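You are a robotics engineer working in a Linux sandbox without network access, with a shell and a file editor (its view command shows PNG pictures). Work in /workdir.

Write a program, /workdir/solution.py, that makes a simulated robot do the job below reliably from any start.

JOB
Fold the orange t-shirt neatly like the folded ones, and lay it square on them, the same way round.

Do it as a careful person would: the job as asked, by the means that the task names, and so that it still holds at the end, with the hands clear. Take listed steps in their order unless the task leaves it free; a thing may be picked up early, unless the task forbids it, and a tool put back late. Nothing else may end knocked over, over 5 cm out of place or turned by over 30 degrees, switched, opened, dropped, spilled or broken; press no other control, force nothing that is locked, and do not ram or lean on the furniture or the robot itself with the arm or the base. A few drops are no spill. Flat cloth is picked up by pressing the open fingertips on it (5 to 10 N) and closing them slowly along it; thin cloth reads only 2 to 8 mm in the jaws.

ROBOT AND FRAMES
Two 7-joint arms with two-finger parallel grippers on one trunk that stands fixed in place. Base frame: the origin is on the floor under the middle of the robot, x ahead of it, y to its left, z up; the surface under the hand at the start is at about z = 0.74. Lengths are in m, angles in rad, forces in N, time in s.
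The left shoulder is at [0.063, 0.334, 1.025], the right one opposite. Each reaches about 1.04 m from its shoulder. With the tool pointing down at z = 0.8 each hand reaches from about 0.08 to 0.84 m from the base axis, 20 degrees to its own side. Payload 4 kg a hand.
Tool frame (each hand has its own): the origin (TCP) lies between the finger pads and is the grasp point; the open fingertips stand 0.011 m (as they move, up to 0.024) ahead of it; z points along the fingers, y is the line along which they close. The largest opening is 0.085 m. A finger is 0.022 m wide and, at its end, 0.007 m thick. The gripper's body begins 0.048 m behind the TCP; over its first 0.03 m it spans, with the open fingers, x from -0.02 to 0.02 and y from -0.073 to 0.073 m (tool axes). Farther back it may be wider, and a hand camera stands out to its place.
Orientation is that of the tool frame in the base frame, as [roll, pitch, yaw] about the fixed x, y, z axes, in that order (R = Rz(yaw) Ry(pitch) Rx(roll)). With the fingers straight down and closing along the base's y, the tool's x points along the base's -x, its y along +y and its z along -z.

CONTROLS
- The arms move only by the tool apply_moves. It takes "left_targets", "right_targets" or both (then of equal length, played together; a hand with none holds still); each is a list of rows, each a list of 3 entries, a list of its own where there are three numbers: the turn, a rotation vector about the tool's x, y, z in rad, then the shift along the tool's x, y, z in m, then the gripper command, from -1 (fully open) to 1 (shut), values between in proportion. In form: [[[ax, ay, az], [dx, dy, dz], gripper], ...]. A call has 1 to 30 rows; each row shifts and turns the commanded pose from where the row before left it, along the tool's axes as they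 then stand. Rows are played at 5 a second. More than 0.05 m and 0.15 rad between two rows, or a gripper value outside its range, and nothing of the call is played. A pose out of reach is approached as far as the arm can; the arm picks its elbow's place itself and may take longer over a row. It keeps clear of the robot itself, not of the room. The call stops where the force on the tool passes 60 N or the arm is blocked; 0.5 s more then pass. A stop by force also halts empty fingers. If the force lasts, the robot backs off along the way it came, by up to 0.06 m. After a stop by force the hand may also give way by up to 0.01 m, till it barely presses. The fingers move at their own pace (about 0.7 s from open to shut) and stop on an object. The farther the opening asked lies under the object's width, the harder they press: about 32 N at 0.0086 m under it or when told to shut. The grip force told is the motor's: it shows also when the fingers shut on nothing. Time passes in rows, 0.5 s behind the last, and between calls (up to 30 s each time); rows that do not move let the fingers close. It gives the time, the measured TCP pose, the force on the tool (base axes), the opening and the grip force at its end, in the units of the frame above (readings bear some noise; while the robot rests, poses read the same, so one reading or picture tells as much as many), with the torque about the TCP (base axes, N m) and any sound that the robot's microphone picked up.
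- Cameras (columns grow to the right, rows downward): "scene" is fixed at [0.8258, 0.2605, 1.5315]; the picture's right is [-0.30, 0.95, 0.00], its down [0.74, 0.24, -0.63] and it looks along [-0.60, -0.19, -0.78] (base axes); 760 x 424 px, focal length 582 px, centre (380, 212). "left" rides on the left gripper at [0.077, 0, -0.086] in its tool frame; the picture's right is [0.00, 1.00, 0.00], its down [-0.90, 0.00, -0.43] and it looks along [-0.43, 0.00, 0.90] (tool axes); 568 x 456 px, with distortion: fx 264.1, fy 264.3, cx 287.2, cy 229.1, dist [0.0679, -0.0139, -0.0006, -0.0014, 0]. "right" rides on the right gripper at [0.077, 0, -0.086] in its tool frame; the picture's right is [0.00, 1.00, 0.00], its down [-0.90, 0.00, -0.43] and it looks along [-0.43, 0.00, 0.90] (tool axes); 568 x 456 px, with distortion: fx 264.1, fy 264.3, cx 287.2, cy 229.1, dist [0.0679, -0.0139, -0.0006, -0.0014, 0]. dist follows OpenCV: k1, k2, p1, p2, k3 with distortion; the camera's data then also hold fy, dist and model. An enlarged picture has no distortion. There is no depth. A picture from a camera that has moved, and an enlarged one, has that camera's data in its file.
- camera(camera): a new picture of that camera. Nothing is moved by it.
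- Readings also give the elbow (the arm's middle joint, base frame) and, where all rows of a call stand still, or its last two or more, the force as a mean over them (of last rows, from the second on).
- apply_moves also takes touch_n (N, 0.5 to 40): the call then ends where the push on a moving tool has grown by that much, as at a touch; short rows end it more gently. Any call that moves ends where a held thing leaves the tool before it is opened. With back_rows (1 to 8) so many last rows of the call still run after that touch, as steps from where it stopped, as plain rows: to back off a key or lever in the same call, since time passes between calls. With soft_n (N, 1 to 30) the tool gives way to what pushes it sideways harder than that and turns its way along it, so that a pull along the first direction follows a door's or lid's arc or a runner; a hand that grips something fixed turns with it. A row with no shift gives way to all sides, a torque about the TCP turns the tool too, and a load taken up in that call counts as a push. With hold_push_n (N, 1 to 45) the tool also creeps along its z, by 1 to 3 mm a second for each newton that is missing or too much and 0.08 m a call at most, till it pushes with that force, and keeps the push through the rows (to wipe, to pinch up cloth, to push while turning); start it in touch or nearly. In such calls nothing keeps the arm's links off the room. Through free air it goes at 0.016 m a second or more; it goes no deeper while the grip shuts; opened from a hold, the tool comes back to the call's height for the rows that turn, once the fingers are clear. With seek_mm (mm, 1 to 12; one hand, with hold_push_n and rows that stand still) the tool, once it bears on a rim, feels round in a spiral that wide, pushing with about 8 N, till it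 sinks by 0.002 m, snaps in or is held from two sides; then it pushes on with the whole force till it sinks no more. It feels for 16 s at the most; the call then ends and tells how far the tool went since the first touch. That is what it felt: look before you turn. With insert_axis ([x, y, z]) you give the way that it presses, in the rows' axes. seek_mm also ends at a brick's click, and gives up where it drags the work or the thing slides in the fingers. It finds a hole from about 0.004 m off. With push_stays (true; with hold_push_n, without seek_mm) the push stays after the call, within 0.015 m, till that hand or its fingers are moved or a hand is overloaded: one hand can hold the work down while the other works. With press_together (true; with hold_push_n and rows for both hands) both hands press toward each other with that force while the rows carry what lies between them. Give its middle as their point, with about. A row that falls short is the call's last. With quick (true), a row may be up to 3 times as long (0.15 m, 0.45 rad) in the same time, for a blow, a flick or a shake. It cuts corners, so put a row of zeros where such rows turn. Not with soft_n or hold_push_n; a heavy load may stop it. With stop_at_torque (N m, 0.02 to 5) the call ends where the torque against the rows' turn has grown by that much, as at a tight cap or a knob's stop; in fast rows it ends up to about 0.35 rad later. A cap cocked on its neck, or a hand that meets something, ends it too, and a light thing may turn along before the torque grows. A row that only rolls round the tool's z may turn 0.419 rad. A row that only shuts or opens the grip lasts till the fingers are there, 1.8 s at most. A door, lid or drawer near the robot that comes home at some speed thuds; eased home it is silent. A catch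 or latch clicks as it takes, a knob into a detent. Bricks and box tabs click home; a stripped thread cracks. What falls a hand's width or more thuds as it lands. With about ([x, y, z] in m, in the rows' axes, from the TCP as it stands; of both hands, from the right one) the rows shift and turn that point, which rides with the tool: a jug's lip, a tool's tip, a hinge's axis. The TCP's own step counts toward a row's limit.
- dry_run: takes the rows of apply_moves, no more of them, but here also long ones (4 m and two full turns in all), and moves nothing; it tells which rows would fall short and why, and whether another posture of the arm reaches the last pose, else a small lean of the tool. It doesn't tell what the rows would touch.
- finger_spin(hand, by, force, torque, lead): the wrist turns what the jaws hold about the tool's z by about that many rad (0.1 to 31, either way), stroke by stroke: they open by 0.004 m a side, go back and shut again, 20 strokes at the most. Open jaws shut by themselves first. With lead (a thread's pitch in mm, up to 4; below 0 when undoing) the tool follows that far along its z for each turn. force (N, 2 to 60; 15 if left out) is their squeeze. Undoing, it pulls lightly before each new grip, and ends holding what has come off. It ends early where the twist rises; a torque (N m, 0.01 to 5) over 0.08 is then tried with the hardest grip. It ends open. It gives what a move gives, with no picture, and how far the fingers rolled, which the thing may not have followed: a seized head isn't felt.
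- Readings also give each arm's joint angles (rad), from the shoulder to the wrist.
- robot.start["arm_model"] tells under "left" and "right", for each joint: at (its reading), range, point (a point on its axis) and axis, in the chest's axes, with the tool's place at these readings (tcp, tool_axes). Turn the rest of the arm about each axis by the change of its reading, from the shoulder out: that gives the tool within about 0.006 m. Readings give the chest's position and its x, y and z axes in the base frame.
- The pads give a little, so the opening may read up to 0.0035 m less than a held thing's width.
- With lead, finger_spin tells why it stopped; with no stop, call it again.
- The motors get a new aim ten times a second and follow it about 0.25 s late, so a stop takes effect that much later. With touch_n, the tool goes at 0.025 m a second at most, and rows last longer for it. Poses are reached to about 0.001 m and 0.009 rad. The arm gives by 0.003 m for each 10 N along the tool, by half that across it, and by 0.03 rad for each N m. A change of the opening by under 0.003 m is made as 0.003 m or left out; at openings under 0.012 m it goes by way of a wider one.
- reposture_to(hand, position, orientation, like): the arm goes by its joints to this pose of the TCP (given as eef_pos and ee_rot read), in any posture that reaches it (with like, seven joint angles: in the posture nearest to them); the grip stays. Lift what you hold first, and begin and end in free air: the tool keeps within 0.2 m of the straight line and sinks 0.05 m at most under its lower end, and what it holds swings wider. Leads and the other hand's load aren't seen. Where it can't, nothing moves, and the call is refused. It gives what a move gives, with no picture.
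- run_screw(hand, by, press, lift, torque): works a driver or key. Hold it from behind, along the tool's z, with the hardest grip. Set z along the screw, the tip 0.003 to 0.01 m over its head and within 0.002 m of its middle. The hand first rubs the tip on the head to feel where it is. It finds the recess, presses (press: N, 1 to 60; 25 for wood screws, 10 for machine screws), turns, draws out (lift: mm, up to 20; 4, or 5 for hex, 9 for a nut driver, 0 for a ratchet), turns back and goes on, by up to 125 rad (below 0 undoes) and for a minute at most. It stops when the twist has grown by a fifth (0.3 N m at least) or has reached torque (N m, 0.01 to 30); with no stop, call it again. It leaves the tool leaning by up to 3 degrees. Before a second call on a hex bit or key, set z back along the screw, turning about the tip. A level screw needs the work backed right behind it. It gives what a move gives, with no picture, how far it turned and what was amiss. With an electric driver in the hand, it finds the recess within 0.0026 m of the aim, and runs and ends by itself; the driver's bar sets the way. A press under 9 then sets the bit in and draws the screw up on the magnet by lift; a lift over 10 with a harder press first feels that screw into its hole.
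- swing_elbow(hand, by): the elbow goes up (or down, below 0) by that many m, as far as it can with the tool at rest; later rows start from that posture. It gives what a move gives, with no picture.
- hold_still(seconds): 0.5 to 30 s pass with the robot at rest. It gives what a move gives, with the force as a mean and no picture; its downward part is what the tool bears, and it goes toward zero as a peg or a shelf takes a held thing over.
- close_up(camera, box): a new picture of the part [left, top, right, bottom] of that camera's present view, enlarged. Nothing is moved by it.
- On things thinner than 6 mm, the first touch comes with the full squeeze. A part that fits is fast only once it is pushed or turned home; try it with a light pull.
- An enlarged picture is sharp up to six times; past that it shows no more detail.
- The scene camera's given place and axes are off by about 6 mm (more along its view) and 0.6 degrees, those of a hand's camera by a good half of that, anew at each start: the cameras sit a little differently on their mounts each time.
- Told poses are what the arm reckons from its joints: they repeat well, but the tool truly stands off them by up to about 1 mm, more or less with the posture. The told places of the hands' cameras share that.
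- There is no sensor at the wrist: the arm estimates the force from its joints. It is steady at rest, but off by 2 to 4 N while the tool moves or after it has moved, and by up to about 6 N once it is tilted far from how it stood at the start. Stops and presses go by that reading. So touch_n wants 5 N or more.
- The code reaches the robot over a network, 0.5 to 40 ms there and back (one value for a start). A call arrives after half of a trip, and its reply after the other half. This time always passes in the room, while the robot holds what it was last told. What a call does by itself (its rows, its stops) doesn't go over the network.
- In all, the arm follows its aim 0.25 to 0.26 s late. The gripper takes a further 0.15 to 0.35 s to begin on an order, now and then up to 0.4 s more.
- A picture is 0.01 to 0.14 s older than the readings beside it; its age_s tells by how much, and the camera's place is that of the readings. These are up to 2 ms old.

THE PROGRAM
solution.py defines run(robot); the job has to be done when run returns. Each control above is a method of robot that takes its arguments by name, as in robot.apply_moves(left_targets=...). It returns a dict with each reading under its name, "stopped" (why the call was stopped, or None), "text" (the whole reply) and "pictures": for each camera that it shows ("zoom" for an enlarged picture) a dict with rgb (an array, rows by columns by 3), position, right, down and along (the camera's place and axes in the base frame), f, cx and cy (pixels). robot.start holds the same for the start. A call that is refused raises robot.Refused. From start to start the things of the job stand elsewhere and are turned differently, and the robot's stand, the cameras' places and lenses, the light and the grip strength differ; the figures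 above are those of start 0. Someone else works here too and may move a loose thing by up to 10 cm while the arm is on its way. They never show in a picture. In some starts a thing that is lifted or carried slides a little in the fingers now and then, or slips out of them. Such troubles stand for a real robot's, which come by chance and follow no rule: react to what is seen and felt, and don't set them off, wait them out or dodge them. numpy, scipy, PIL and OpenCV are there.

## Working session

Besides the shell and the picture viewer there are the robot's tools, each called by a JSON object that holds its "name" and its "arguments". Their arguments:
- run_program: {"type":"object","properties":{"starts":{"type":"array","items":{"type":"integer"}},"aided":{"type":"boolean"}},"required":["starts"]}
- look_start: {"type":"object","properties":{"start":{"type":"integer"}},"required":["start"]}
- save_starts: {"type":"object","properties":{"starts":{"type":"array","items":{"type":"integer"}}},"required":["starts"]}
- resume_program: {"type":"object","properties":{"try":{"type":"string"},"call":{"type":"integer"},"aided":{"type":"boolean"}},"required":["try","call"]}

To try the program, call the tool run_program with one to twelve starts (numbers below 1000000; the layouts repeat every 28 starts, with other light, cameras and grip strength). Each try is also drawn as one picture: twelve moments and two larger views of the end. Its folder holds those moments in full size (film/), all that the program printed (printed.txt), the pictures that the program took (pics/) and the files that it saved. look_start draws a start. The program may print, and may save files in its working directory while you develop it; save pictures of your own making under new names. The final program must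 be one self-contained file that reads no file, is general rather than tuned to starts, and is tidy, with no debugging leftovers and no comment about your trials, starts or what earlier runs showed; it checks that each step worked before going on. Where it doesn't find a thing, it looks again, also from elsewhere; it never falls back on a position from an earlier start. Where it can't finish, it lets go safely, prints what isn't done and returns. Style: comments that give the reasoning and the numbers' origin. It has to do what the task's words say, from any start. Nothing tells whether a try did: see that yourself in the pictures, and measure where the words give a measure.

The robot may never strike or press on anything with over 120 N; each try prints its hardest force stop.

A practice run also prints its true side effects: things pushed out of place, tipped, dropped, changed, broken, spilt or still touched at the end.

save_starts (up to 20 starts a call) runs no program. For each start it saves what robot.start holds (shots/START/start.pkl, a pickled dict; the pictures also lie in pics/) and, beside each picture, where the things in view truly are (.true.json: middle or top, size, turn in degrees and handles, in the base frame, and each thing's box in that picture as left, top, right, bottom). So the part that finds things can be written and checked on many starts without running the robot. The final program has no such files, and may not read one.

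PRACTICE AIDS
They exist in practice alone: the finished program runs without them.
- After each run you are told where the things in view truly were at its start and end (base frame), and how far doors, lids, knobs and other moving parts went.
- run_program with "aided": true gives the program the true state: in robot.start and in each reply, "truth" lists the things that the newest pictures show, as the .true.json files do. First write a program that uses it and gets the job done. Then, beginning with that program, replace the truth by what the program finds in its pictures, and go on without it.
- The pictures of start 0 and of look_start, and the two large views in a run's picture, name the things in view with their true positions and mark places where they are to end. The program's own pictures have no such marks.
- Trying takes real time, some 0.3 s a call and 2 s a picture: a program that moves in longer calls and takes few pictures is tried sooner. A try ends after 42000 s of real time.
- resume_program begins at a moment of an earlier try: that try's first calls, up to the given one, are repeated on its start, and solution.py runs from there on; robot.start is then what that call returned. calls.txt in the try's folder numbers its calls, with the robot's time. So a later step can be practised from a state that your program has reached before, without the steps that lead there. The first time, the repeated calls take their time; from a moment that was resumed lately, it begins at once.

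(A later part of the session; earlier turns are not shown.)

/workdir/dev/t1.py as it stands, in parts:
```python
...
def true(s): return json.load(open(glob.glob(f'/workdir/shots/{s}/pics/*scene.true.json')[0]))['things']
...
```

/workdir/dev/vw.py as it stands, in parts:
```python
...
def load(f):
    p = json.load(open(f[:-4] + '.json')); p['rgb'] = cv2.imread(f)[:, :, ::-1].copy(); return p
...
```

```bash
cd /workdir; for s in 11 15; do grep -v "^       [J]" runs/025_start$s/log.txt | sed -n '/>> lay_flat/,/>> double/p' | cut -c1-330; done
```

```text
>> lay_flat
>> take
#46 [ 1464s] t=84.7 apply7 l [0.591, 0.557, 0.964] w=0.0397 F=[0.6, -0.2, 1.4] r [0.518, -0.329, 1.208] w=0.0848 F=[2.4, 1.9, 0.6] 
#47 [ 1467s] t=86.0 apply3 l [0.59, 0.556, 0.854] w=0.0397 F=[2.4, 0.0, 1.4] r [0.518, -0.329, 1.208] w=0.0848 F=[2.9, 1.7, 0.4] 
#48 [ 1477s] t=89.8 apply12 l [0.59, 0.556, 0.854] w=0.0397 F=[1.0, 1.3, 3.0] r [0.575, 0.127, 0.968] w=0.0403 F=[1.7, 1.2, 1.4] 
#49 [ 1480s] t=91.0 apply3 l [0.59, 0.556, 0.854] w=0.0397 F=[2.1, 0.7, 1.9] r [0.605, 0.154, 0.858] w=0.0403 F=[0.0, -0.8, 1.4] 
>> lies_as_seen
#50 camera left
#51 camera right
   seen True
#52 [ 1699s] t=96.2 apply12 l [0.589, 0.557, 0.793] w=0.0048 F=[2.2, -1.6, -0.1] r [0.604, 0.155, 0.797] w=0.0048 F=[1.5, 1.4, 0.9] 
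       T {'centre': [0.877, 0.373, 0.753], 'corners': [[1.02, 0.109, 0.746], [0.979, 0.673, 0.75], [0.576, 0.557, 0.776], [0.588, 0.154, 0.782]], 'top_z': 0.796, 'own_corners': [[0.581, 0.558, 0.766], [0.599, 0.146, 0.762], [0.955, 0.095, 0.753], [0.939, 0.612, 0.774]], 'lies_open': 0.6, 'neck': [0.979, 0.335, 0.742]}
   grasps {'left': ([0.59, 0.556], 0, 0, 0.0), 'right': ([0.6, 0.154], 0, 9, 0.0)}
>> carry
#53 [ 1920s] t=100.8 apply16 l [0.518, 0.523, 1.469] w=0.0044 F=[1.7, 0.0, -0.8] r [0.519, 0.112, 1.465] w=0.0044 F=[3.3, 0.1, -1.8] 
       T {'centre': [0.56, 0.334, 1.132], 'corners': [[0.645, 0.07, 0.933], [0.58, 0.582, 1.069], [0.544, 0.604, 0.938], [0.513, 0.125, 1.446]], 'top_z': 1.475, 'own_corners': [[0.531, 0.534, 1.444], [0.528, 0.121, 1.438], [0.594, 0.081, 0.927], [0.531, 0.583, 0.924]], 'lies_open': 0.12, 'neck': [0.545, 0.329, 0.82]}
>> carry
#54 [ 2064s] t=104.2 apply10 l [0.777, 0.526, 1.3] w=0.0044 F=[-0.1, -0.4, 0.1] r [0.775, 0.116, 1.296] w=0.0044 F=[0.8, 1.4, -1.7] 
       T {'centre': [0.812, 0.332, 0.966], 'corners': [[0.843, 0.063, 0.747], [0.828, 0.571, 0.766], [0.742, 0.582, 0.771], [0.801, 0.054, 0.76]], 'top_z': 1.306, 'own_corners': [[0.791, 0.535, 1.274], [0.788, 0.12, 1.27], [0.793, 0.091, 0.755], [0.751, 0.559, 0.756]], 'lies_open': 0.18, 'neck': [0.912, 0.329, 0.742]}
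>> carry
#55 [ 2290s] t=108.9 apply17 l [0.34, 0.535, 0.789] w=0.0044 F=[0.8, -1.2, -0.4] r [0.339, 0.132, 0.79] w=0.0044 F=[0.9, 3.0, -0.7] 
       T {'centre': [0.642, 0.333, 0.749], 'corners': [[0.862, 0.533, 0.741], [0.323, 0.533, 0.762], [0.325, 0.123, 0.758], [0.833, 0.044, 0.748]], 'top_z': 0.796, 'own_corners': [[0.331, 0.537, 0.759], [0.325, 0.123, 0.758], [0.806, 0.09, 0.741], [0.758, 0.548, 0.741]], 'lies_open': 0.77, 'neck': [0.912, 0.328, 0.742]}
#56 [ 2373s] t=111.3 apply6 l [0.309, 0.535, 0.824] w=0.0353 F=[1.1, 0.2, -0.3] r [0.309, 0.131, 0.825] w=0.0353 F=[0.8, 0.8, -0.6] 
       T {'centre': [0.642, 0.332, 0.746], 'corners': [[0.833, 0.044, 0.748], [0.862, 0.533, 0.741], [0.36, 0.55, 0.716], [0.35, 0.105, 0.691]], 'top_z': 0.796, 'own_corners': [[0.384, 0.526, 0.69], [0.35, 0.105, 0.691], [0.806, 0.09, 0.741], [0.758, 0.548, 0.741]], 'lies_open': 0.73, 'neck': [0.912, 0.328, 0.742]}
#57 [ 2400s] t=113.0 apply2 l [0.309, 0.535, 0.903] w=0.0353 F=[1.4, 0.0, 0.7] r [0.308, 0.131, 0.905] w=0.0353 F=[-0.4, 0.6, -0.4] 
>> look
#58 [ 2414s] t=117.1 apply14 l [0.308, 0.535, 0.903] w=0.0353 F=[0.8, -0.8, 1.2] r [0.518, -0.33, 1.202] w=0.0848 F=[1.6, 0.4, -0.5] 
#59 [ 2423s] t=119.6 apply10 l [0.558, 0.332, 1.202] w=0.0853 F=[-0.2, 0.8, 0.8] r [0.517, -0.33, 1.202] w=0.0848 F=[2.2, 1.2, -0.8] 
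#60 camera left
#61 [ 2431s] t=121.9 apply5 l [0.338, 0.333, 1.203] w=0.0853 F=[-0.2, -0.9, -0.6] r [0.518, -0.33, 1.203] w=0.0848 F=[2.6, 0.3, -1.2] 
#62 camera left
#63 [ 2440s] t=125.0 apply9 l [0.718, 0.334, 1.167] w=0.0853 F=[-0.1, 0.8, -1.0] r [0.518, -0.33, 1.203] w=0.0848 F=[2.4, 0.9, -1.8] 
#64 camera left
>> double
>> lay_flat
>> take
#46 [ 1509s] t=92.1 apply9 l [0.554, 0.734, 0.964] w=0.0397 F=[0.4, 0.3, 0.4] r [0.518, -0.331, 1.2] w=0.0851 F=[-0.6, 1.0, -0.5] 
#47 [ 1514s] t=93.9 apply3 l [0.553, 0.734, 0.854] w=0.0397 F=[0.8, -0.4, 0.3] r [0.518, -0.331, 1.2] w=0.0851 F=[-0.8, 0.4, 0.3] 
#48 [ 1526s] t=98.3 apply15 l [0.553, 0.734, 0.853] w=0.0397 F=[0.3, -0.2, 0.3] r [0.518, 0.292, 0.968] w=0.0397 F=[0.8, 0.5, -1.0] 
#49 [ 1533s] t=100.2 apply3 l [0.554, 0.734, 0.853] w=0.0397 F=[-0.1, -0.4, 0.2] r [0.542, 0.325, 0.859] w=0.0397 F=[1.8, -0.5, -0.8] 
>> lies_as_seen
#50 camera left
#51 camera right
   seen True
#52 [ 1743s] t=105.3 apply12 l [0.553, 0.733, 0.792] w=0.0032 F=[0.6, -1.2, -1.3] r [0.541, 0.325, 0.797] w=0.0035 F=[0.8, 1.1, -0.4] 
       T {'centre': [0.814, 0.532, 0.753], 'corners': [[0.932, 0.248, 0.745], [0.904, 0.817, 0.745], [0.532, 0.733, 0.777], [0.534, 0.311, 0.763]], 'top_z': 0.801, 'own_corners': [[0.551, 0.733, 0.769], [0.534, 0.311, 0.763], [0.876, 0.241, 0.741], [0.862, 0.742, 0.775]], 'lies_open': 0.59, 'neck': [0.896, 0.493, 0.742]}
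   grasps {'left': ([0.554, 0.736], 0, 0, 0.0), 'right': ([0.544, 0.326], 6, 36, 0.0)}
>> carry
#53 [ 1954s] t=109.4 apply16 l [0.407, 0.678, 1.466] w=0.0032 F=[1.5, -1.5, -1.8] r [0.411, 0.261, 1.461] w=0.0035 F=[2.8, 2.3, -1.9] 
       T {'centre': [0.434, 0.492, 1.125], 'corners': [[0.467, 0.227, 0.908], [0.47, 0.732, 1.072], [0.401, 0.751, 0.938], [0.405, 0.236, 0.921]], 'top_z': 1.476, 'own_corners': [[0.418, 0.691, 1.448], [0.404, 0.276, 1.427], [0.411, 0.24, 0.914], [0.427, 0.75, 0.933]], 'lies_open': 0.12, 'neck': [0.415, 0.494, 0.813]}
>> carry
#54 [ 2099s] t=112.8 apply10 l [0.665, 0.682, 1.3] w=0.0032 F=[1.0, -2.2, -0.1] r [0.664, 0.263, 1.295] w=0.0035 F=[2.5, 1.9, -1.5] 
       T {'centre': [0.701, 0.493, 0.962], 'corners': [[0.731, 0.232, 0.741], [0.732, 0.723, 0.756], [0.634, 0.725, 0.771], [0.676, 0.233, 0.757]], 'top_z': 1.31, 'own_corners': [[0.677, 0.69, 1.28], [0.668, 0.273, 1.258], [0.673, 0.257, 0.747], [0.658, 0.735, 0.766]], 'lies_open': 0.21, 'neck': [0.809, 0.497, 0.742]}
>> carry
#55 [ 2299s] t=117.2 apply15 l [0.29, 0.689, 0.789] w=0.0032 F=[1.6, -0.4, 1.2] r [0.293, 0.281, 0.79] w=0.0032 F=[1.2, 1.3, -1.9] 
       T {'centre': [0.562, 0.495, 0.753], 'corners': [[0.719, 0.222, 0.748], [0.739, 0.71, 0.748], [0.269, 0.688, 0.772], [0.27, 0.264, 0.765]], 'top_z': 0.816, 'own_corners': [[0.288, 0.689, 0.764], [0.27, 0.264, 0.765], [0.682, 0.264, 0.741], [0.65, 0.751, 0.741]], 'lies_open': 0.7, 'neck': [0.809, 0.497, 0.742]}
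#56 [ 2391s] t=119.7 apply6 l [0.26, 0.689, 0.824] w=0.0352 F=[1.4, -1.4, -0.9] r [0.262, 0.282, 0.826] w=0.0352 F=[-0.8, 0.4, -1.4] 
       T {'centre': [0.561, 0.495, 0.749], 'corners': [[0.719, 0.222, 0.748], [0.717, 0.731, 0.753], [0.288, 0.698, 0.7], [0.311, 0.252, 0.675]], 'top_z': 0.816, 'own_corners': [[0.311, 0.701, 0.699], [0.311, 0.252, 0.675], [0.682, 0.264, 0.741], [0.65, 0.751, 0.741]], 'lies_open': 0.66, 'neck': [0.809, 0.497, 0.742]}
#57 [ 2418s] t=120.8 apply2 l [0.259, 0.689, 0.904] w=0.0352 F=[0.6, 0.0, -0.7] r [0.262, 0.282, 0.905] w=0.0352 F=[0.3, -0.6, -1.7] 
       T {'centre': [0.561, 0.495, 0.749], 'corners': [[0.719, 0.222, 0.748], [0.717, 0.731, 0.753], [0.288, 0.698, 0.699], [0.311, 0.252, 0.675]], 'top_z': 0.816, 'own_corners': [[0.311, 0.701, 0.699], [0.311, 0.252, 0.675], [0.682, 0.264, 0.741], [0.65, 0.751, 0.741]], 'lies_open': 0.66, 'neck': [0.809, 0.497, 0.742]}
>> look
#58 [ 2430s] t=125.4 apply17 l [0.259, 0.69, 0.904] w=0.0352 F=[0.9, -0.5, -0.4] r [0.519, -0.329, 1.204] w=0.0848 F=[0.0, -1.3, -2.2] 
#59 [ 2438s] t=128.9 apply11 l [0.557, 0.486, 1.204] w=0.0851 F=[0.0, -1.5, 0.2] r [0.519, -0.329, 1.204] w=0.0848 F=[1.0, -0.5, -0.6] 
#60 camera left
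#61 [ 2445s] t=131.1 apply5 l [0.337, 0.486, 1.204] w=0.0851 F=[1.9, 0.5, 0.8] r [0.519, -0.329, 1.204] w=0.0848 F=[1.0, 0.5, -0.8] 
#62 camera left
#63 [ 2453s] t=133.6 apply9 l [0.719, 0.44, 1.168] w=0.0851 F=[1.7, -1.0, -0.1] r [0.519, -0.329, 1.204] w=0.0848 F=[-0.1, -1.5, -0.9] 
#64 camera left
>> double
```

```bash
cd /workdir; python - <<'E'
import json,glob
for t in json.load(open(glob.glob('/workdir/shots/0/pics/*scene.true.json')[0]))['things']: print(t)
E
for s in 0 4 7 13 14 20 24 25 26; do echo $s; grep "   pile" runs/025_start$s/log.txt | tail -1; grep "       T" runs/025_start$s/log.txt | tail -1 | cut -c1-420; done; python dev/fin.py 025
```

```text
{'name': 'orange t-shirt', 'centre': [0.511, 0.134, 0.764], 'corners': [[0.683, 0.21, 0.743], [0.442, 0.31, 0.742], [0.287, 0.091, 0.746], [0.616, -0.07, 0.743]], 'top_z': 0.823, 'own_corners': [[0.356, 0.224, 0.742], [0.297, 0.131, 0.755], [0.569, -0.054, 0.741], [0.439, 0.22, 0.775]], 'lies_open': 0.27, 'neck': [0.665, 0.137, 0.742], 'box': [196, 250, 494, 424]}
{'name': 'folded orange t-shirt', 'centre': [0.544, -0.301, 0.769], 'size': [0.286, 0.372, 0.02], 'yaw': -88.0, 'tilt': 0, 'foot_top_z': [0.76, 0.779], 'box': [0, 216, 210, 424]}
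{'name': 'folded orange t-shirt', 'centre': [0.55, -0.307, 0.749], 'size': [0.286, 0.372, 0.02], 'yaw': -91.0, 'tilt': 0, 'foot_top_z': [0.736, 0.762], 'box': [126, 249, 214, 401]}
0
   pile True [ 0.534 -0.307] 1.6 [0.354 0.275 0.768] table 0.2160000000000001 1.032000000000001
       T {'centre': [0.511, -0.278, 0.792], 'corners': [[0.725, -0.375, 0.805], [0.685, -0.158, 0.788], [0.359, -0.17, 0.809], [0.348, -0.403, 0.794]], 'top_z': 0.818, 'own_corners': [[0.645, -0.246, 0.782], [0.598, -0.235, 0.789], [0.539, -0.166, 0.78], [0.578, -0.345, 0.789]], 'lies_open': 0.25, 'neck': [0.698, -0.315, 0.781]}
4
   pile True [ 0.485 -0.358] 14.0 [0.357 0.278 0.765] table 0.2200000000000001 1.038000000000001
       T {'centre': [0.46, -0.328, 0.792], 'corners': [[0.687, -0.375, 0.798], [0.591, -0.19, 0.782], [0.272, -0.264, 0.798], [0.325, -0.479, 0.797]], 'top_z': 0.821, 'own_corners': [[0.533, -0.25, 0.794], [0.518, -0.232, 0.786], [0.53, -0.194, 0.758], [0.527, -0.388, 0.788]], 'lies_open': 0.24, 'neck': [0.653, -0.335, 0.794]}
7
   pile True [ 0.533 -0.374] 2.8 [0.354 0.276 0.774] table 0.3220000000000002 1.136000000000001
       T {'centre': [0.503, -0.349, 0.792], 'corners': [[0.708, -0.45, 0.791], [0.662, -0.217, 0.795], [0.347, -0.246, 0.802], [0.36, -0.475, 0.804]], 'top_z': 0.835, 'own_corners': [[0.639, -0.299, 0.781], [0.623, -0.31, 0.784], [0.538, -0.229, 0.78], [0.571, -0.414, 0.788]], 'lies_open': 0.25, 'neck': [0.686, -0.373, 0.781]}
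13
   pile True [ 0.615 -0.359] -7.9 [0.354 0.277 0.772] table 0.3220000000000002 1.138000000000001
       T {'centre': [0.586, -0.329, 0.792], 'corners': [[0.778, -0.234, 0.791], [0.455, -0.201, 0.802], [0.406, -0.419, 0.805], [0.778, -0.46, 0.786]], 'top_z': 0.821, 'own_corners': [[0.742, -0.301, 0.781], [0.692, -0.298, 0.786], [0.641, -0.224, 0.78], [0.633, -0.408, 0.788]], 'lies_open': 0.25, 'neck': [0.768, -0.38, 0.781]}
14
   pile True [ 0.529 -0.455] 20.3 [0.357 0.274 0.772] table 0.2180000000000001 1.036000000000001
       T {'centre': [0.495, -0.444, 0.793], 'corners': [[0.725, -0.484, 0.794], [0.627, -0.279, 0.79], [0.311, -0.396, 0.8], [0.376, -0.602, 0.787]], 'top_z': 0.829, 'own_corners': [[0.612, -0.364, 0.79], [0.557, -0.37, 0.785], [0.487, -0.322, 0.78], [0.588, -0.474, 0.788]], 'lies_open': 0.25, 'neck': [0.687, -0.415, 0.781]}
20
   pile True [ 0.49  -0.466] -0.8 [0.355 0.277 0.771] table 0.22200000000000011 1.034000000000001
       T {'centre': [0.458, -0.437, 0.794], 'corners': [[0.626, -0.322, 0.788], [0.311, -0.336, 0.791], [0.309, -0.533, 0.799], [0.655, -0.557, 0.789]], 'top_z': 0.843, 'own_corners': [[0.597, -0.396, 0.781], [0.571, -0.38, 0.781], [0.492, -0.313, 0.77], [0.524, -0.51, 0.788]], 'lies_open': 0.23, 'neck': [0.642, -0.476, 0.781]}
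24
   pile True [ 0.495 -0.313] -1.6 [0.357 0.279 0.776] table 0.2180000000000001 1.040000000000001
       T {'centre': [0.469, -0.278, 0.791], 'corners': [[0.68, -0.403, 0.789], [0.636, -0.169, 0.8], [0.321, -0.171, 0.799], [0.297, -0.387, 0.798]], 'top_z': 0.821, 'own_corners': [[0.601, -0.208, 0.784], [0.575, -0.211, 0.786], [0.524, -0.155, 0.756], [0.521, -0.337, 0.788]], 'lies_open': 0.25, 'neck': [0.662, -0.326, 0.781]}
25
   pile True [ 0.562 -0.285] -1.2 [0.353 0.276 0.775] table 0.3260000000000002 1.144000000000001
       T {'centre': [0.537, -0.257, 0.794], 'corners': [[0.703, -0.148, 0.794], [0.384, -0.148, 0.803], [0.394, -0.358, 0.803], [0.725, -0.373, 0.789]], 'top_z': 0.837, 'own_corners': [[0.695, -0.22, 0.781], [0.68, -0.235, 0.783], [0.58, -0.142, 0.772], [0.59, -0.333, 0.788]], 'lies_open': 0.23, 'neck': [0.706, -0.297, 0.782]}
26
   pile True [ 0.565 -0.474] 0.0 [0.355 0.277 0.766] table 0.3240000000000002 1.136000000000001
       T {'centre': [0.534, -0.451, 0.794], 'corners': [[0.709, -0.337, 0.796], [0.395, -0.338, 0.799], [0.374, -0.559, 0.798], [0.724, -0.561, 0.786]], 'top_z': 0.841, 'own_corners': [[0.67, -0.429, 0.78], [0.646, -0.414, 0.781], [0.566, -0.334, 0.78], [0.604, -0.517, 0.788]], 'lies_open': 0.24, 'neck': [0.709, -0.483, 0.781]}
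```

View /workdir/v/p.jpg

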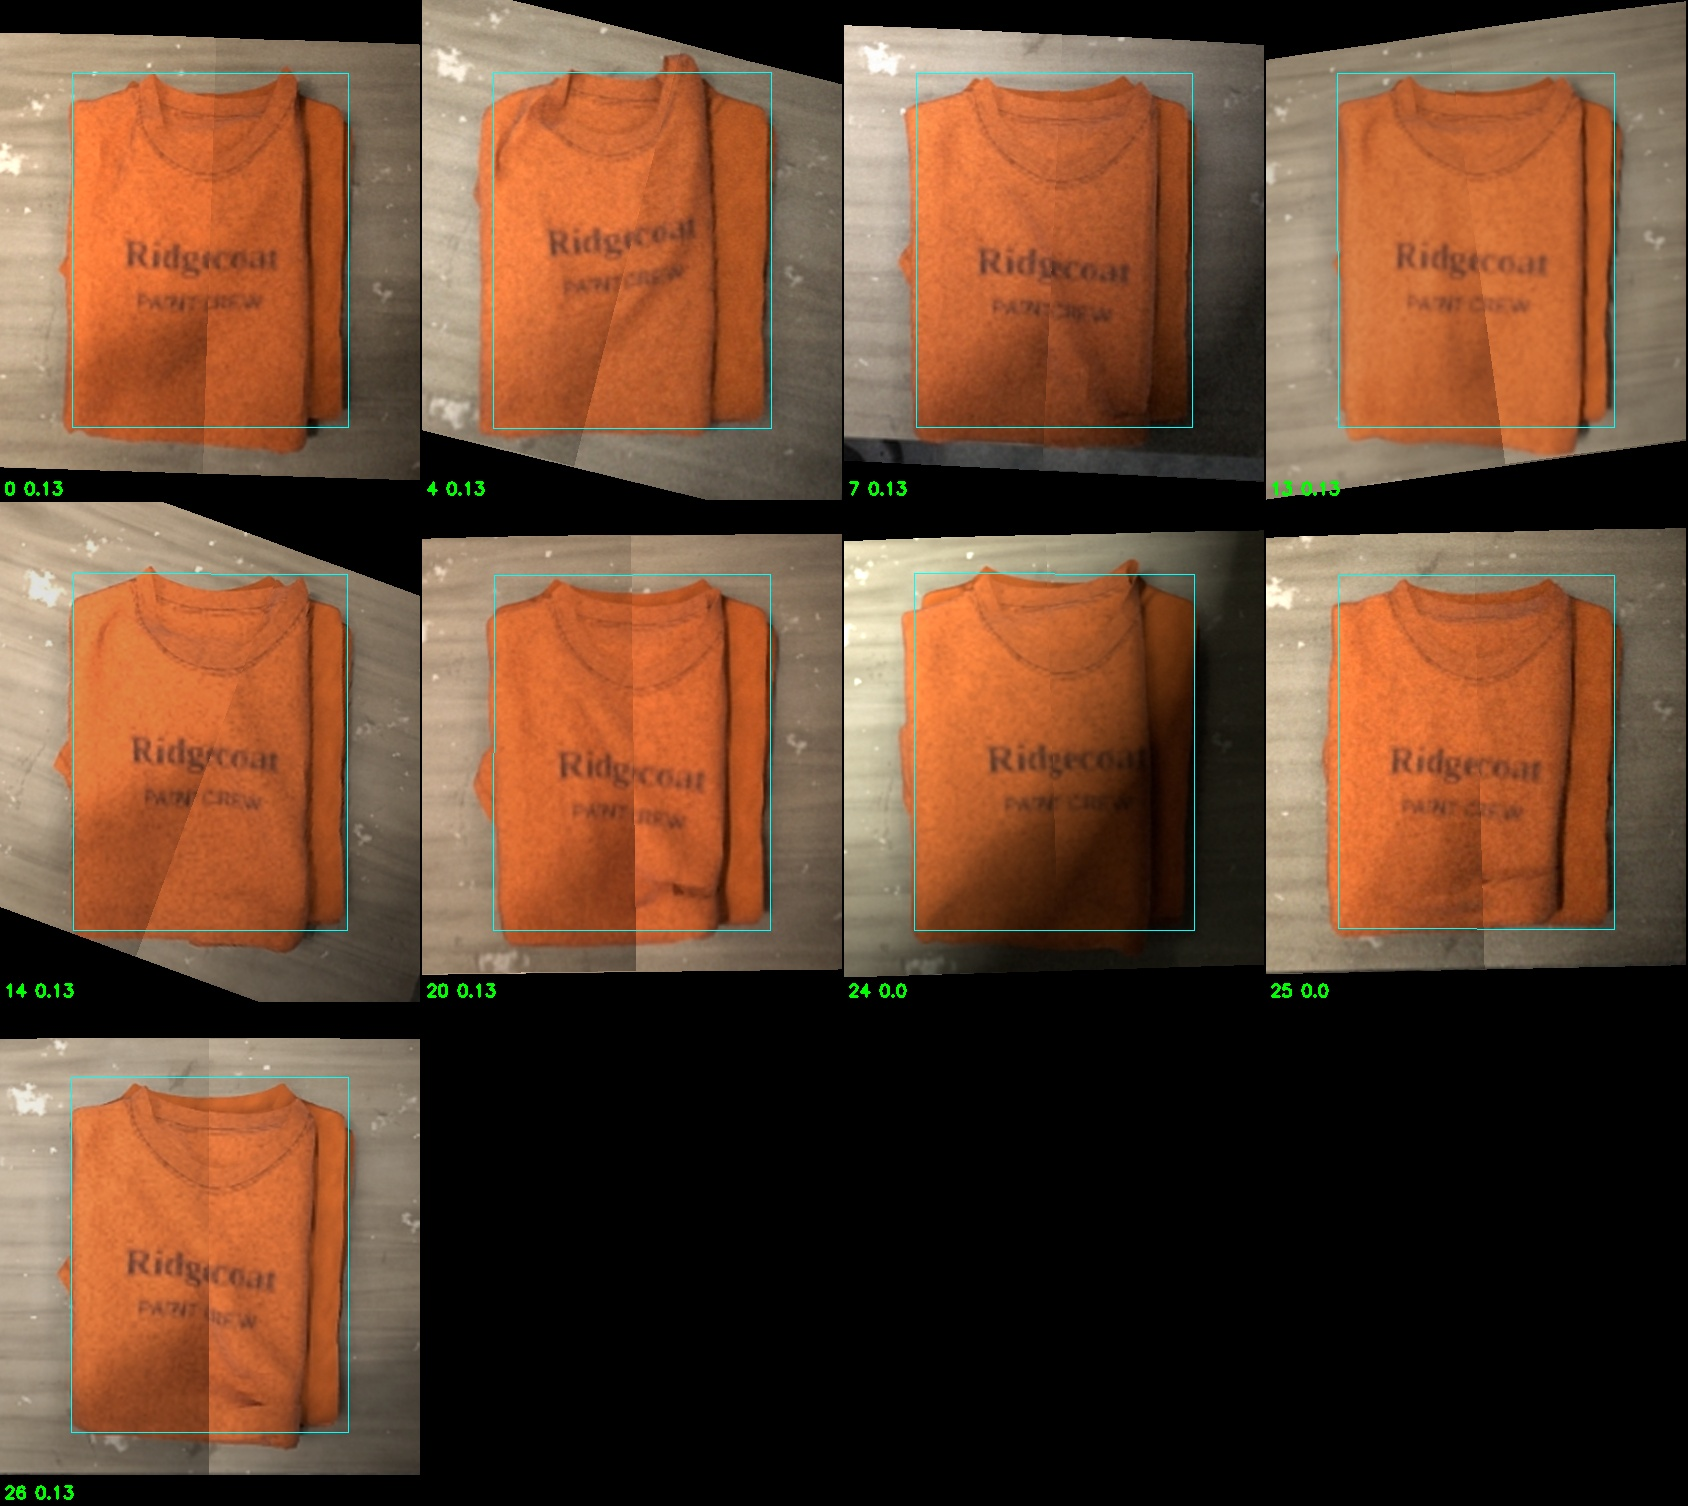

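```bash
cd /workdir; ls runs | wc -l; grep -l -i "slip\|left the\|no longer" runs/*/printed.txt runs/*/log.txt 2>/dev/null | cut -d/ -f2 | sort -u | tr '\n' ' '; echo; grep -h "TROUBLE" runs/*/printed.txt | cut -c1-110 | sed 's/[0-9]\+/N/g' | sort | uniq -c | sort -rn; grep -i "slip" runs/*/log.txt | cut -c1-330 | head -20; ls runs | cut -d_ -f1 | uniq -c | tr '\n' ' '
```

```text
96
019_start3 020_start8 
      3 TROUBLE the arms cannot follow the path
      2 TROUBLE the shirt does not lie doubled
      2 TROUBLE the right side is not folded under
      2 TROUBLE stopped in row N (right hand): the held thing left the tool; the commanded pose is now the measured o
      1 TROUBLE stopped in row N (left hand): the force on the tool passed its limit at N N (the readings are from af
      1 TROUBLE smoke stop
      1 002       1 004       4 005       1 006       1 007       6 009      12 010       1 011       1 012       1 013       1 014       1 015      12 016      12 017       1 018      12 019      12 020       1 021       1 022       1 023       1 024      12 025 
```

```bash
cd /workdir; cat dev/mock2.py; python - <<'E'
import json,glob
for s in range(28):
    T=json.load(open(glob.glob(f'/workdir/shots/{s}/pics/*scene.true.json')[0]))['things']
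    print(s,[ (t['centre'],t.get('yaw'),t.get('lies_open')) for t in T if 'orange' in t['name']][:2],[t['name'] for t in T if 'orange' not in t['name']])
E
```

```text
"""Kinematics and drawn pictures: catches exceptions, unreachable rows and arms too near each other."""
import sys, os, pickle, json, glob, importlib.util, time
sys.path.insert(0, '/workdir/dev')
import numpy as np, cv2
from scipy.spatial.transform import Rotation as Rot
from base import Kin, HANDS, LAY
from mock import Mock
HALF = [(0, .0685), (-.025, .10), (-.034, .143), (-.075, .235), (-.2, .29), (-.28, .27), (-.28, .237), (-.687, .22)]
def shirt(lo=-1, hi=1):
    p = [(-.02, 0), (-.015, .04)] + HALF
    p = np.array(p + [(a, -b) for a, b in p[::-1]]); p[:, 1] = p[:, 1].clip(lo, hi); return p
def place(p, o, a):
    c, s = np.cos(np.radians(a)), np.sin(np.radians(a)); return np.asarray(p) @ np.array([[c, s], [-s, c]]) + o
class M(Mock):
    def __init__(self, s):
        super().__init__(s); L = LAY[int(s) % 28]; self.k = 0; self.held = False; self.gap = (9,)
        self.xe = min((0.22, 0.27, 0.32, 0.37), key=lambda x: abs(L['c'][0] - 0.255 - x)); self.xe = min(self.xe, L['c'][0] - 0.24)
        q = shirt(-.138, .138); q[:, 0] = q[:, 0].clip(-.356, 1) + .178; self.pile = place(q, L['p'], L['yaw'] + 90)
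        self.cloth = place([(.17, .07), (.15, 0), (.17, -.07), (.14, -.19), (.07, -.2), (.06, -.11), (-.23, -.04), (-.15, .1), (-.07, .1), (-.07, .18), (.12, .15)], L['c'], 0)
        rng = np.random.default_rng(0); self.tex = cv2.GaussianBlur(rng.normal(1, .5, (700, 1000)).astype(np.float32), (0, 0), 2)
    def apply_moves(self, left_targets=None, right_targets=None, **kw):
        n = len(left_targets or right_targets)
        for i in range(n):
            if i == 0: P = {h: self.K[h].fk(self.q[h])[:2] for h in HANDS}; worst = {}
            for h, rows in zip(HANDS, (left_targets, right_targets)):
                if not rows: continue
                a, d, g = rows[i]; p, R = P[h]
                assert np.linalg.norm(d) <= (0.15 if kw.get('quick') else 0.05) and np.linalg.norm(a) <= 0.15 and -1 <= g <= 1 and n <= 30
                P[h] = p + R @ d, R @ Rot.from_rotvec(a).as_matrix()
                self.q[h], e = self.K[h].ik(*P[h], self.q[h], margin=0.0, iters=25)
                if e > max(0.003, worst.get(h, (0,))[0]): worst[h] = (round(e, 3), i, np.round(P[h][0], 3), np.round(self.q[h], 2))
                self.w[h] = max(0.006, (1 - g) / 2 * 0.085)
            pts = []
            for h in HANDS:
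                p, R, _, pt = self.K[h].fk(self.q[h]); c = np.array([pt[1], pt[3], pt[5], p - 0.15 * R[:, 2]]); pts.append(np.linspace(c[:-1], c[1:], 10).reshape(-1, 3))
            self.gap = min(self.gap, (round(np.linalg.norm(pts[0][:, None] - pts[1], axis=2).min(), 3), self.n + 1))
            shut = self.w["left"] < 0.007
            if self.held and not shut: self.release(P)
            self.held = shut
        for h in worst: print('  SHORT call', self.n + 1, 'phase', self.k, h, *worst[h])
        self.t += 0.2 * n + 0.5
        return self.reply()
    def release(self, P):
        self.k += 1; l, r = (P[h][0] + 0.02 * P[h][1][:, 2] for h in HANDS); m = (l + r)[:2] / 2
        if self.k == 1: self.cloth = place([(0, .225), (0, -.225), (.5, -.28), (.5, .28)], (self.xe + .1, m[1]), 2)
        if self.k == 2: self.o = m + (0.667, 0); self.cloth = place(shirt(), self.o, 0)
        if self.k == 3: q = shirt(); q[:, 0] = q[:, 0].clip(-.356, 1); self.cloth = place(q, m + (0.34, 0), 0)
        if self.k == 4: self.cloth = self.pile
        print('   release', self.k, np.round(l, 3), np.round(r, 3), 't', round(self.t)) if os.environ.get('V') else 0
    def camera(self, camera):
        r = self.reply(); base = self.start['pictures'][camera]
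        if camera == 'scene': r['pictures'] = {camera: base}; return r
        p, R = self.K[camera].fk(self.q[camera])[:2]
        pic = dict(dist=np.zeros(5), f=264.0, cx=284.0, cy=228.0, position=p + R @ [.077, 0, -.086], right=R[:, 1], down=R @ [-.9026, 0, -.4305], along=R @ [-.4305, 0, .9026])
        u, v = np.meshgrid(np.arange(568) + .5, np.arange(456) + .5)
        ray = ((u - 284) / 264)[..., None] * pic['right'] + ((v - 228) / 264)[..., None] * pic['down'] + pic['along']
        def look(z, img):
            h = pic['position'] + ray * ((z - pic['position'][2]) / np.minimum(ray[..., 2:], -1e-3))
            return cv2.remap(img, ((h[..., 1] + 1) / .002).astype(np.float32), (h[..., 0] / .002).astype(np.float32), cv2.INTER_LINEAR)
        def poly(q): m = np.zeros((700, 1000), np.float32); cv2.fillPoly(m, [np.round(np.c_[(q[:, 1] + 1), q[:, 0]] / .002).astype(np.int32)], 1); return m
        tab = poly(np.array([(self.xe, -1), (self.xe + .815, -1), (self.xe + .815, 1), (self.xe, 1)]))
        im = 60 + look(.74, tab)[..., None] * np.array([105, 90, 70.]); o = np.array([220, 115, 55.])
        a = look(.742, poly(self.cloth) * tab)[..., None]; im = im * (1 - a) + a * o
        a = look(.772, poly(self.pile))[..., None]; im = im * (1 - a) + a * o * look(.772, self.tex)[..., None]
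        pic['rgb'] = im.clip(0, 255).astype(np.uint8); r['pictures'] = {camera: pic}; return r
if __name__ == '__main__':
    os.makedirs('/tmp/mock', exist_ok=True); os.chdir('/tmp/mock')
    spec = importlib.util.spec_from_file_location('sol', '/workdir/solution.py'); m = importlib.util.module_from_spec(spec); spec.loader.exec_module(m)
    for s in sys.argv[1:]:
        open('log.txt', 'w'); r = M(s); t = time.time(); m.run(r); print('start', s, 'time', round(r.t), 'calls', r.n, 'releases', r.k, 'gap', r.gap, 'cpu', round(time.time() - t))
0 [([0.511, 0.134, 0.764], None, 0.27), ([0.544, -0.301, 0.769], -88.0, None)] []
1 [([0.484, 0.097, 0.764], None, 0.27), ([0.534, -0.328, 0.769], -98.0, None)] []
2 [([0.569, 0.114, 0.764], None, 0.27), ([0.58, -0.353, 0.769], -73.0, None)] []
3 [([0.537, 0.101, 0.764], None, 0.27), ([0.581, -0.318, 0.769], -87.0, None)] []
4 [([0.478, 0.056, 0.764], None, 0.27), ([0.488, -0.363, 0.769], -76.0, None)] []
5 [([0.523, 0.101, 0.764], None, 0.27), ([0.515, -0.341, 0.769], -88.0, None)] []
6 [([0.519, 0.134, 0.764], None, 0.27), ([0.578, -0.305, 0.769], -73.0, None)] []
7 [([0.573, 0.064, 0.764], None, 0.27), ([0.539, -0.369, 0.769], -87.0, None)] []
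8 [([0.559, 0.165, 0.764], None, 0.27), ([0.524, -0.279, 0.769], -92.0, None)] []
9 [([0.509, 0.091, 0.764], None, 0.27), ([0.489, -0.334, 0.769], -78.0, None)] []
10 [([0.55, 0.036, 0.764], None, 0.27), ([0.571, -0.409, 0.769], -99.0, None)] []
11 [([0.61, 0.335, 0.764], None, 0.27), ([0.615, -0.103, 0.769], -99.0, None)] []
12 [([0.484, 0.038, 0.764], None, 0.27), ([0.505, -0.408, 0.769], -102.0, None)] []
13 [([0.569, 0.112, 0.764], None, 0.27), ([0.618, -0.347, 0.769], -98.0, None)] []
14 [([0.508, -0.006, 0.764], None, 0.27), ([0.53, -0.454, 0.769], -69.0, None)] []
15 [([0.57, 0.497, 0.764], None, 0.27), ([0.604, 0.052, 0.769], -80.0, None)] []
16 [([0.521, -0.011, 0.764], None, 0.27), ([0.531, -0.421, 0.769], -84.0, None)] []
17 [([0.497, 0.082, 0.764], None, 0.27), ([0.469, -0.346, 0.769], -80.0, None)] []
18 [([0.544, 0.0, 0.764], None, 0.27), ([0.564, -0.453, 0.769], -83.0, None)] []
19 [([0.466, 0.391, 0.764], None, 0.27), ([0.524, -0.039, 0.769], -91.0, None)] []
20 [([0.472, -0.022, 0.764], None, 0.27), ([0.497, -0.461, 0.769], -91.0, None)] []
21 [([0.49, -0.027, 0.764], None, 0.27), ([0.507, -0.449, 0.769], -103.0, None)] []
22 [([0.476, 0.006, 0.764], None, 0.27), ([0.5, -0.43, 0.769], -85.0, None)] []
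23 [([0.508, 0.094, 0.764], None, 0.27), ([0.5, -0.356, 0.769], -98.0, None)] []
24 [([0.496, 0.158, 0.764], None, 0.27), ([0.501, -0.309, 0.769], -92.0, None)] []
25 [([0.568, 0.157, 0.764], None, 0.27), ([0.56, -0.287, 0.769], -92.0, None)] []
26 [([0.592, -0.063, 0.764], None, 0.27), ([0.567, -0.469, 0.769], -91.0, None)] []
27 [([0.514, 0.156, 0.764], None, 0.27), ([0.505, -0.284, 0.769], -81.0, None)] []
```

```bash
cd /workdir; for s in 3 8; do for d in runs/*_start$s; do echo $d $(grep -c "       T" $d/log.txt) $(grep -h TROUBLE $d/printed.txt | cut -c1-100) $(grep -c "^#" $d/log.txt); done; done; for d in runs/*; do echo -n "$(basename $d):$(grep -c '       T' $d/log.txt 2>/dev/null) "; done; echo; for r in 019_start3 020_start8; do grep -v "^       J" runs/$r/log.txt | tail -n 9 | cut -c1-420; done
```

```text
runs/010_start3 18 0
runs/014_start3 23 0
runs/015_start3 8 0
runs/017_start3 1 15
runs/019_start3 8 TROUBLE stopped in row 13 (right hand): the held thing left the tool; the commanded pose is now the 54
runs/020_start3 19 124
runs/016_start8 0 15
runs/017_start8 1 15
runs/019_start8 19 TROUBLE the arms cannot follow the path 97
runs/020_start8 7 TROUBLE stopped in row 11 (right hand): the held thing left the tool; the commanded pose is now the 53
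002_start1: 004_start0: 005_start0: 005_start11: 005_start15: 005_start26: 006_start0:0 007_start0:8 009_start0:6 009_start112:6 009_start140:10 009_start28:10 009_start56:10 009_start84:10 010_start0:18 010_start1:19 010_start14:19 010_start15:19 010_start2:19 010_start26:19 010_start3:18 010_start4:19 010_start5:18 010_start6:18 010_start7:19 010_start9:19 011_start1:10 012_start1:20 013_start1:11 014_start3:23 015_start3:8 016_start10:0 016_start11:0 016_start12:0 016_start13:0 016_start14:0 016_start15:0 016_start17:0 016_start19:0 016_start20:0 016_start21:0 016_start26:0 016_start8:0 017_start0:1 017_start11:1 017_start12:1 017_start13:1 017_start14:1 017_start15:1 017_start17:1 017_start19:1 017_start21:1 017_start26:1 017_start3:1 017_start8:1 018_start0:1 019_start0:19 019_start11:21 019_start12:13 019_start13:21 019_start14:20 019_start15:23 019_start17:19 019_start19:20 019_start21:12 019_start26:20 019_start3:8 019_start8:19 020_start1:16 020_start10:19 020_start12:19 020_start2:12 020_start21:19 020_start3:19 020_start4:20 020_start5:19 020_start6:12 020_start7:20 020_start8:7 020_start9:19 021_start26: 022_start26:4 023_start26:6 024_start26:5 025_start0:21 025_start11:14 025_start13:21 025_start14:19 025_start15:15 025_start18:11 025_start20:19 025_start24:19 025_start25:21 025_start26:21 025_start4:20 025_start7:20 
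#52 camera right
   seen True
#53 [ 1190s] t=100.1 apply13 l [0.496, 0.388, 0.795] w=0.0023 Fz=0.4 r [0.417, 0.019, 0.794] w=0.0055 Fz=-0.1 
       T {'centre': [0.749, 0.167, 0.753], 'corners': [[0.903, 0.43, 0.755], [0.472, 0.387, 0.767], [0.396, 0.017, 0.782], [0.928, -0.138, 0.759]], 'top_z': 0.799, 'own_corners': [[0.516, 0.391, 0.742], [0.408, 0.017, 0.767], [0.895, -0.13, 0.744], [0.85, 0.398, 0.791]], 'lies_open': 0.65, 'neck': [0.894, 0.116, 0.742]}
   grasps {'left': ([0.494, 0.386], 0, 0, 0.0), 'right': ([0.416, 0.018], 0, 0, 0.0)}
>> carry
#54 [ 1326s] t=103.7 apply23 l [0.597, 0.312, 1.47] w=0.0023 Fz=0.7 r [0.596, -0.107, 1.469] w=0.0 Fz=4.0 ['stopped in row 13 (right hand): the held thing left the tool; the commanded pose is now the measured one']
       T {'centre': [0.666, 0.333, 1.026], 'corners': [[0.755, 0.383, 0.953], [0.633, 0.442, 0.785], [0.59, 0.233, 0.997], [0.742, 0.225, 1.015]], 'top_z': 1.473, 'own_corners': [[0.607, 0.332, 1.405], [0.591, 0.261, 1.056], [0.732, 0.346, 0.741], [0.679, 0.429, 0.936]], 'lies_open': 0.1, 'neck': [0.658, 0.446, 0.764]}
TROUBLE stopped in row 13 (right hand): the held thing left the tool; the commanded pose is now the measured one
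#51 camera right
   seen True
#52 [ 1953s] t=98.6 apply12 l [0.497, 0.426, 0.794] w=0.0044 F=[0.0, 1.4, 0.1] r [0.406, 0.037, 0.794] w=0.0059 F=[1.4, -1.2, 0.8] 
       T {'centre': [0.744, 0.199, 0.752], 'corners': [[0.905, 0.453, 0.752], [0.472, 0.426, 0.764], [0.395, 0.026, 0.759], [0.899, -0.12, 0.757]], 'top_z': 0.795, 'own_corners': [[0.522, 0.441, 0.77], [0.395, 0.026, 0.759], [0.875, -0.116, 0.751], [0.855, 0.403, 0.783]], 'lies_open': 0.65, 'neck': [0.891, 0.153, 0.742]}
   grasps {'left': ([0.496, 0.426], 0, 0, 0.0), 'right': ([0.408, 0.038], 0, 0, 0.0)}
>> carry
#53 [ 2101s] t=101.4 apply23 l [0.532, 0.342, 1.37] w=0.0044 F=[0.5, 0.2, 0.6] r [0.534, -0.07, 1.369] w=0.0004 F=[2.1, 0.2, 0.0] ['stopped in row 11 (right hand): the held thing left the tool; the commanded pose is now the measured one']
       T {'centre': [0.568, 0.387, 0.949], 'corners': [[0.644, 0.512, 0.88], [0.46, 0.518, 0.991], [0.428, 0.276, 0.746], [0.669, 0.229, 0.75]], 'top_z': 1.373, 'own_corners': [[0.565, 0.361, 1.358], [0.46, 0.518, 0.991], [0.448, 0.259, 0.741], [0.618, 0.515, 0.876]], 'lies_open': 0.19, 'neck': [0.675, 0.354, 0.742]}
TROUBLE stopped in row 11 (right hand): the held thing left the tool; the commanded pose is now the measured one
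```

```bash
cd /workdir; ls runs/025_start20/film; python - <<'E'
import cv2,glob,numpy as np
out=[]
for s in (20,26,0,13):
    f=sorted(glob.glob(f'/workdir/runs/025_start{s}/film/*'))
    ims=[cv2.imread(x) for x in f[-2:]]
    print([i.shape for i in ims],f[-2:])
    out.append(np.hstack([cv2.resize(i,(880,int(880*i.shape[0]/i.shape[1]))) for i in ims]))
cv2.imwrite('/workdir/v/p.jpg',np.vstack(out[:3]))
E
```

```text
00_0s.png
01_22s.png
02_35s.png
03_52s.png
04_76s.png
05_95s.png
06_107s.png
07_130s.png
08_147s.png
09_177s.png
10_188s.png
11_203s.png
[(400, 640, 3), (400, 640, 3)] ['/workdir/runs/025_start20/film/10_188s.png', '/workdir/runs/025_start20/film/11_203s.png']
[(400, 640, 3), (400, 640, 3)] ['/workdir/runs/025_start26/film/10_186s.png', '/workdir/runs/025_start26/film/11_201s.png']
[(400, 640, 3), (400, 640, 3)] ['/workdir/runs/025_start0/film/10_198s.png', '/workdir/runs/025_start0/film/11_215s.png']
[(400, 640, 3), (400, 640, 3)] ['/workdir/runs/025_start13/film/10_196s.png', '/workdir/runs/025_start13/film/11_212s.png']
```

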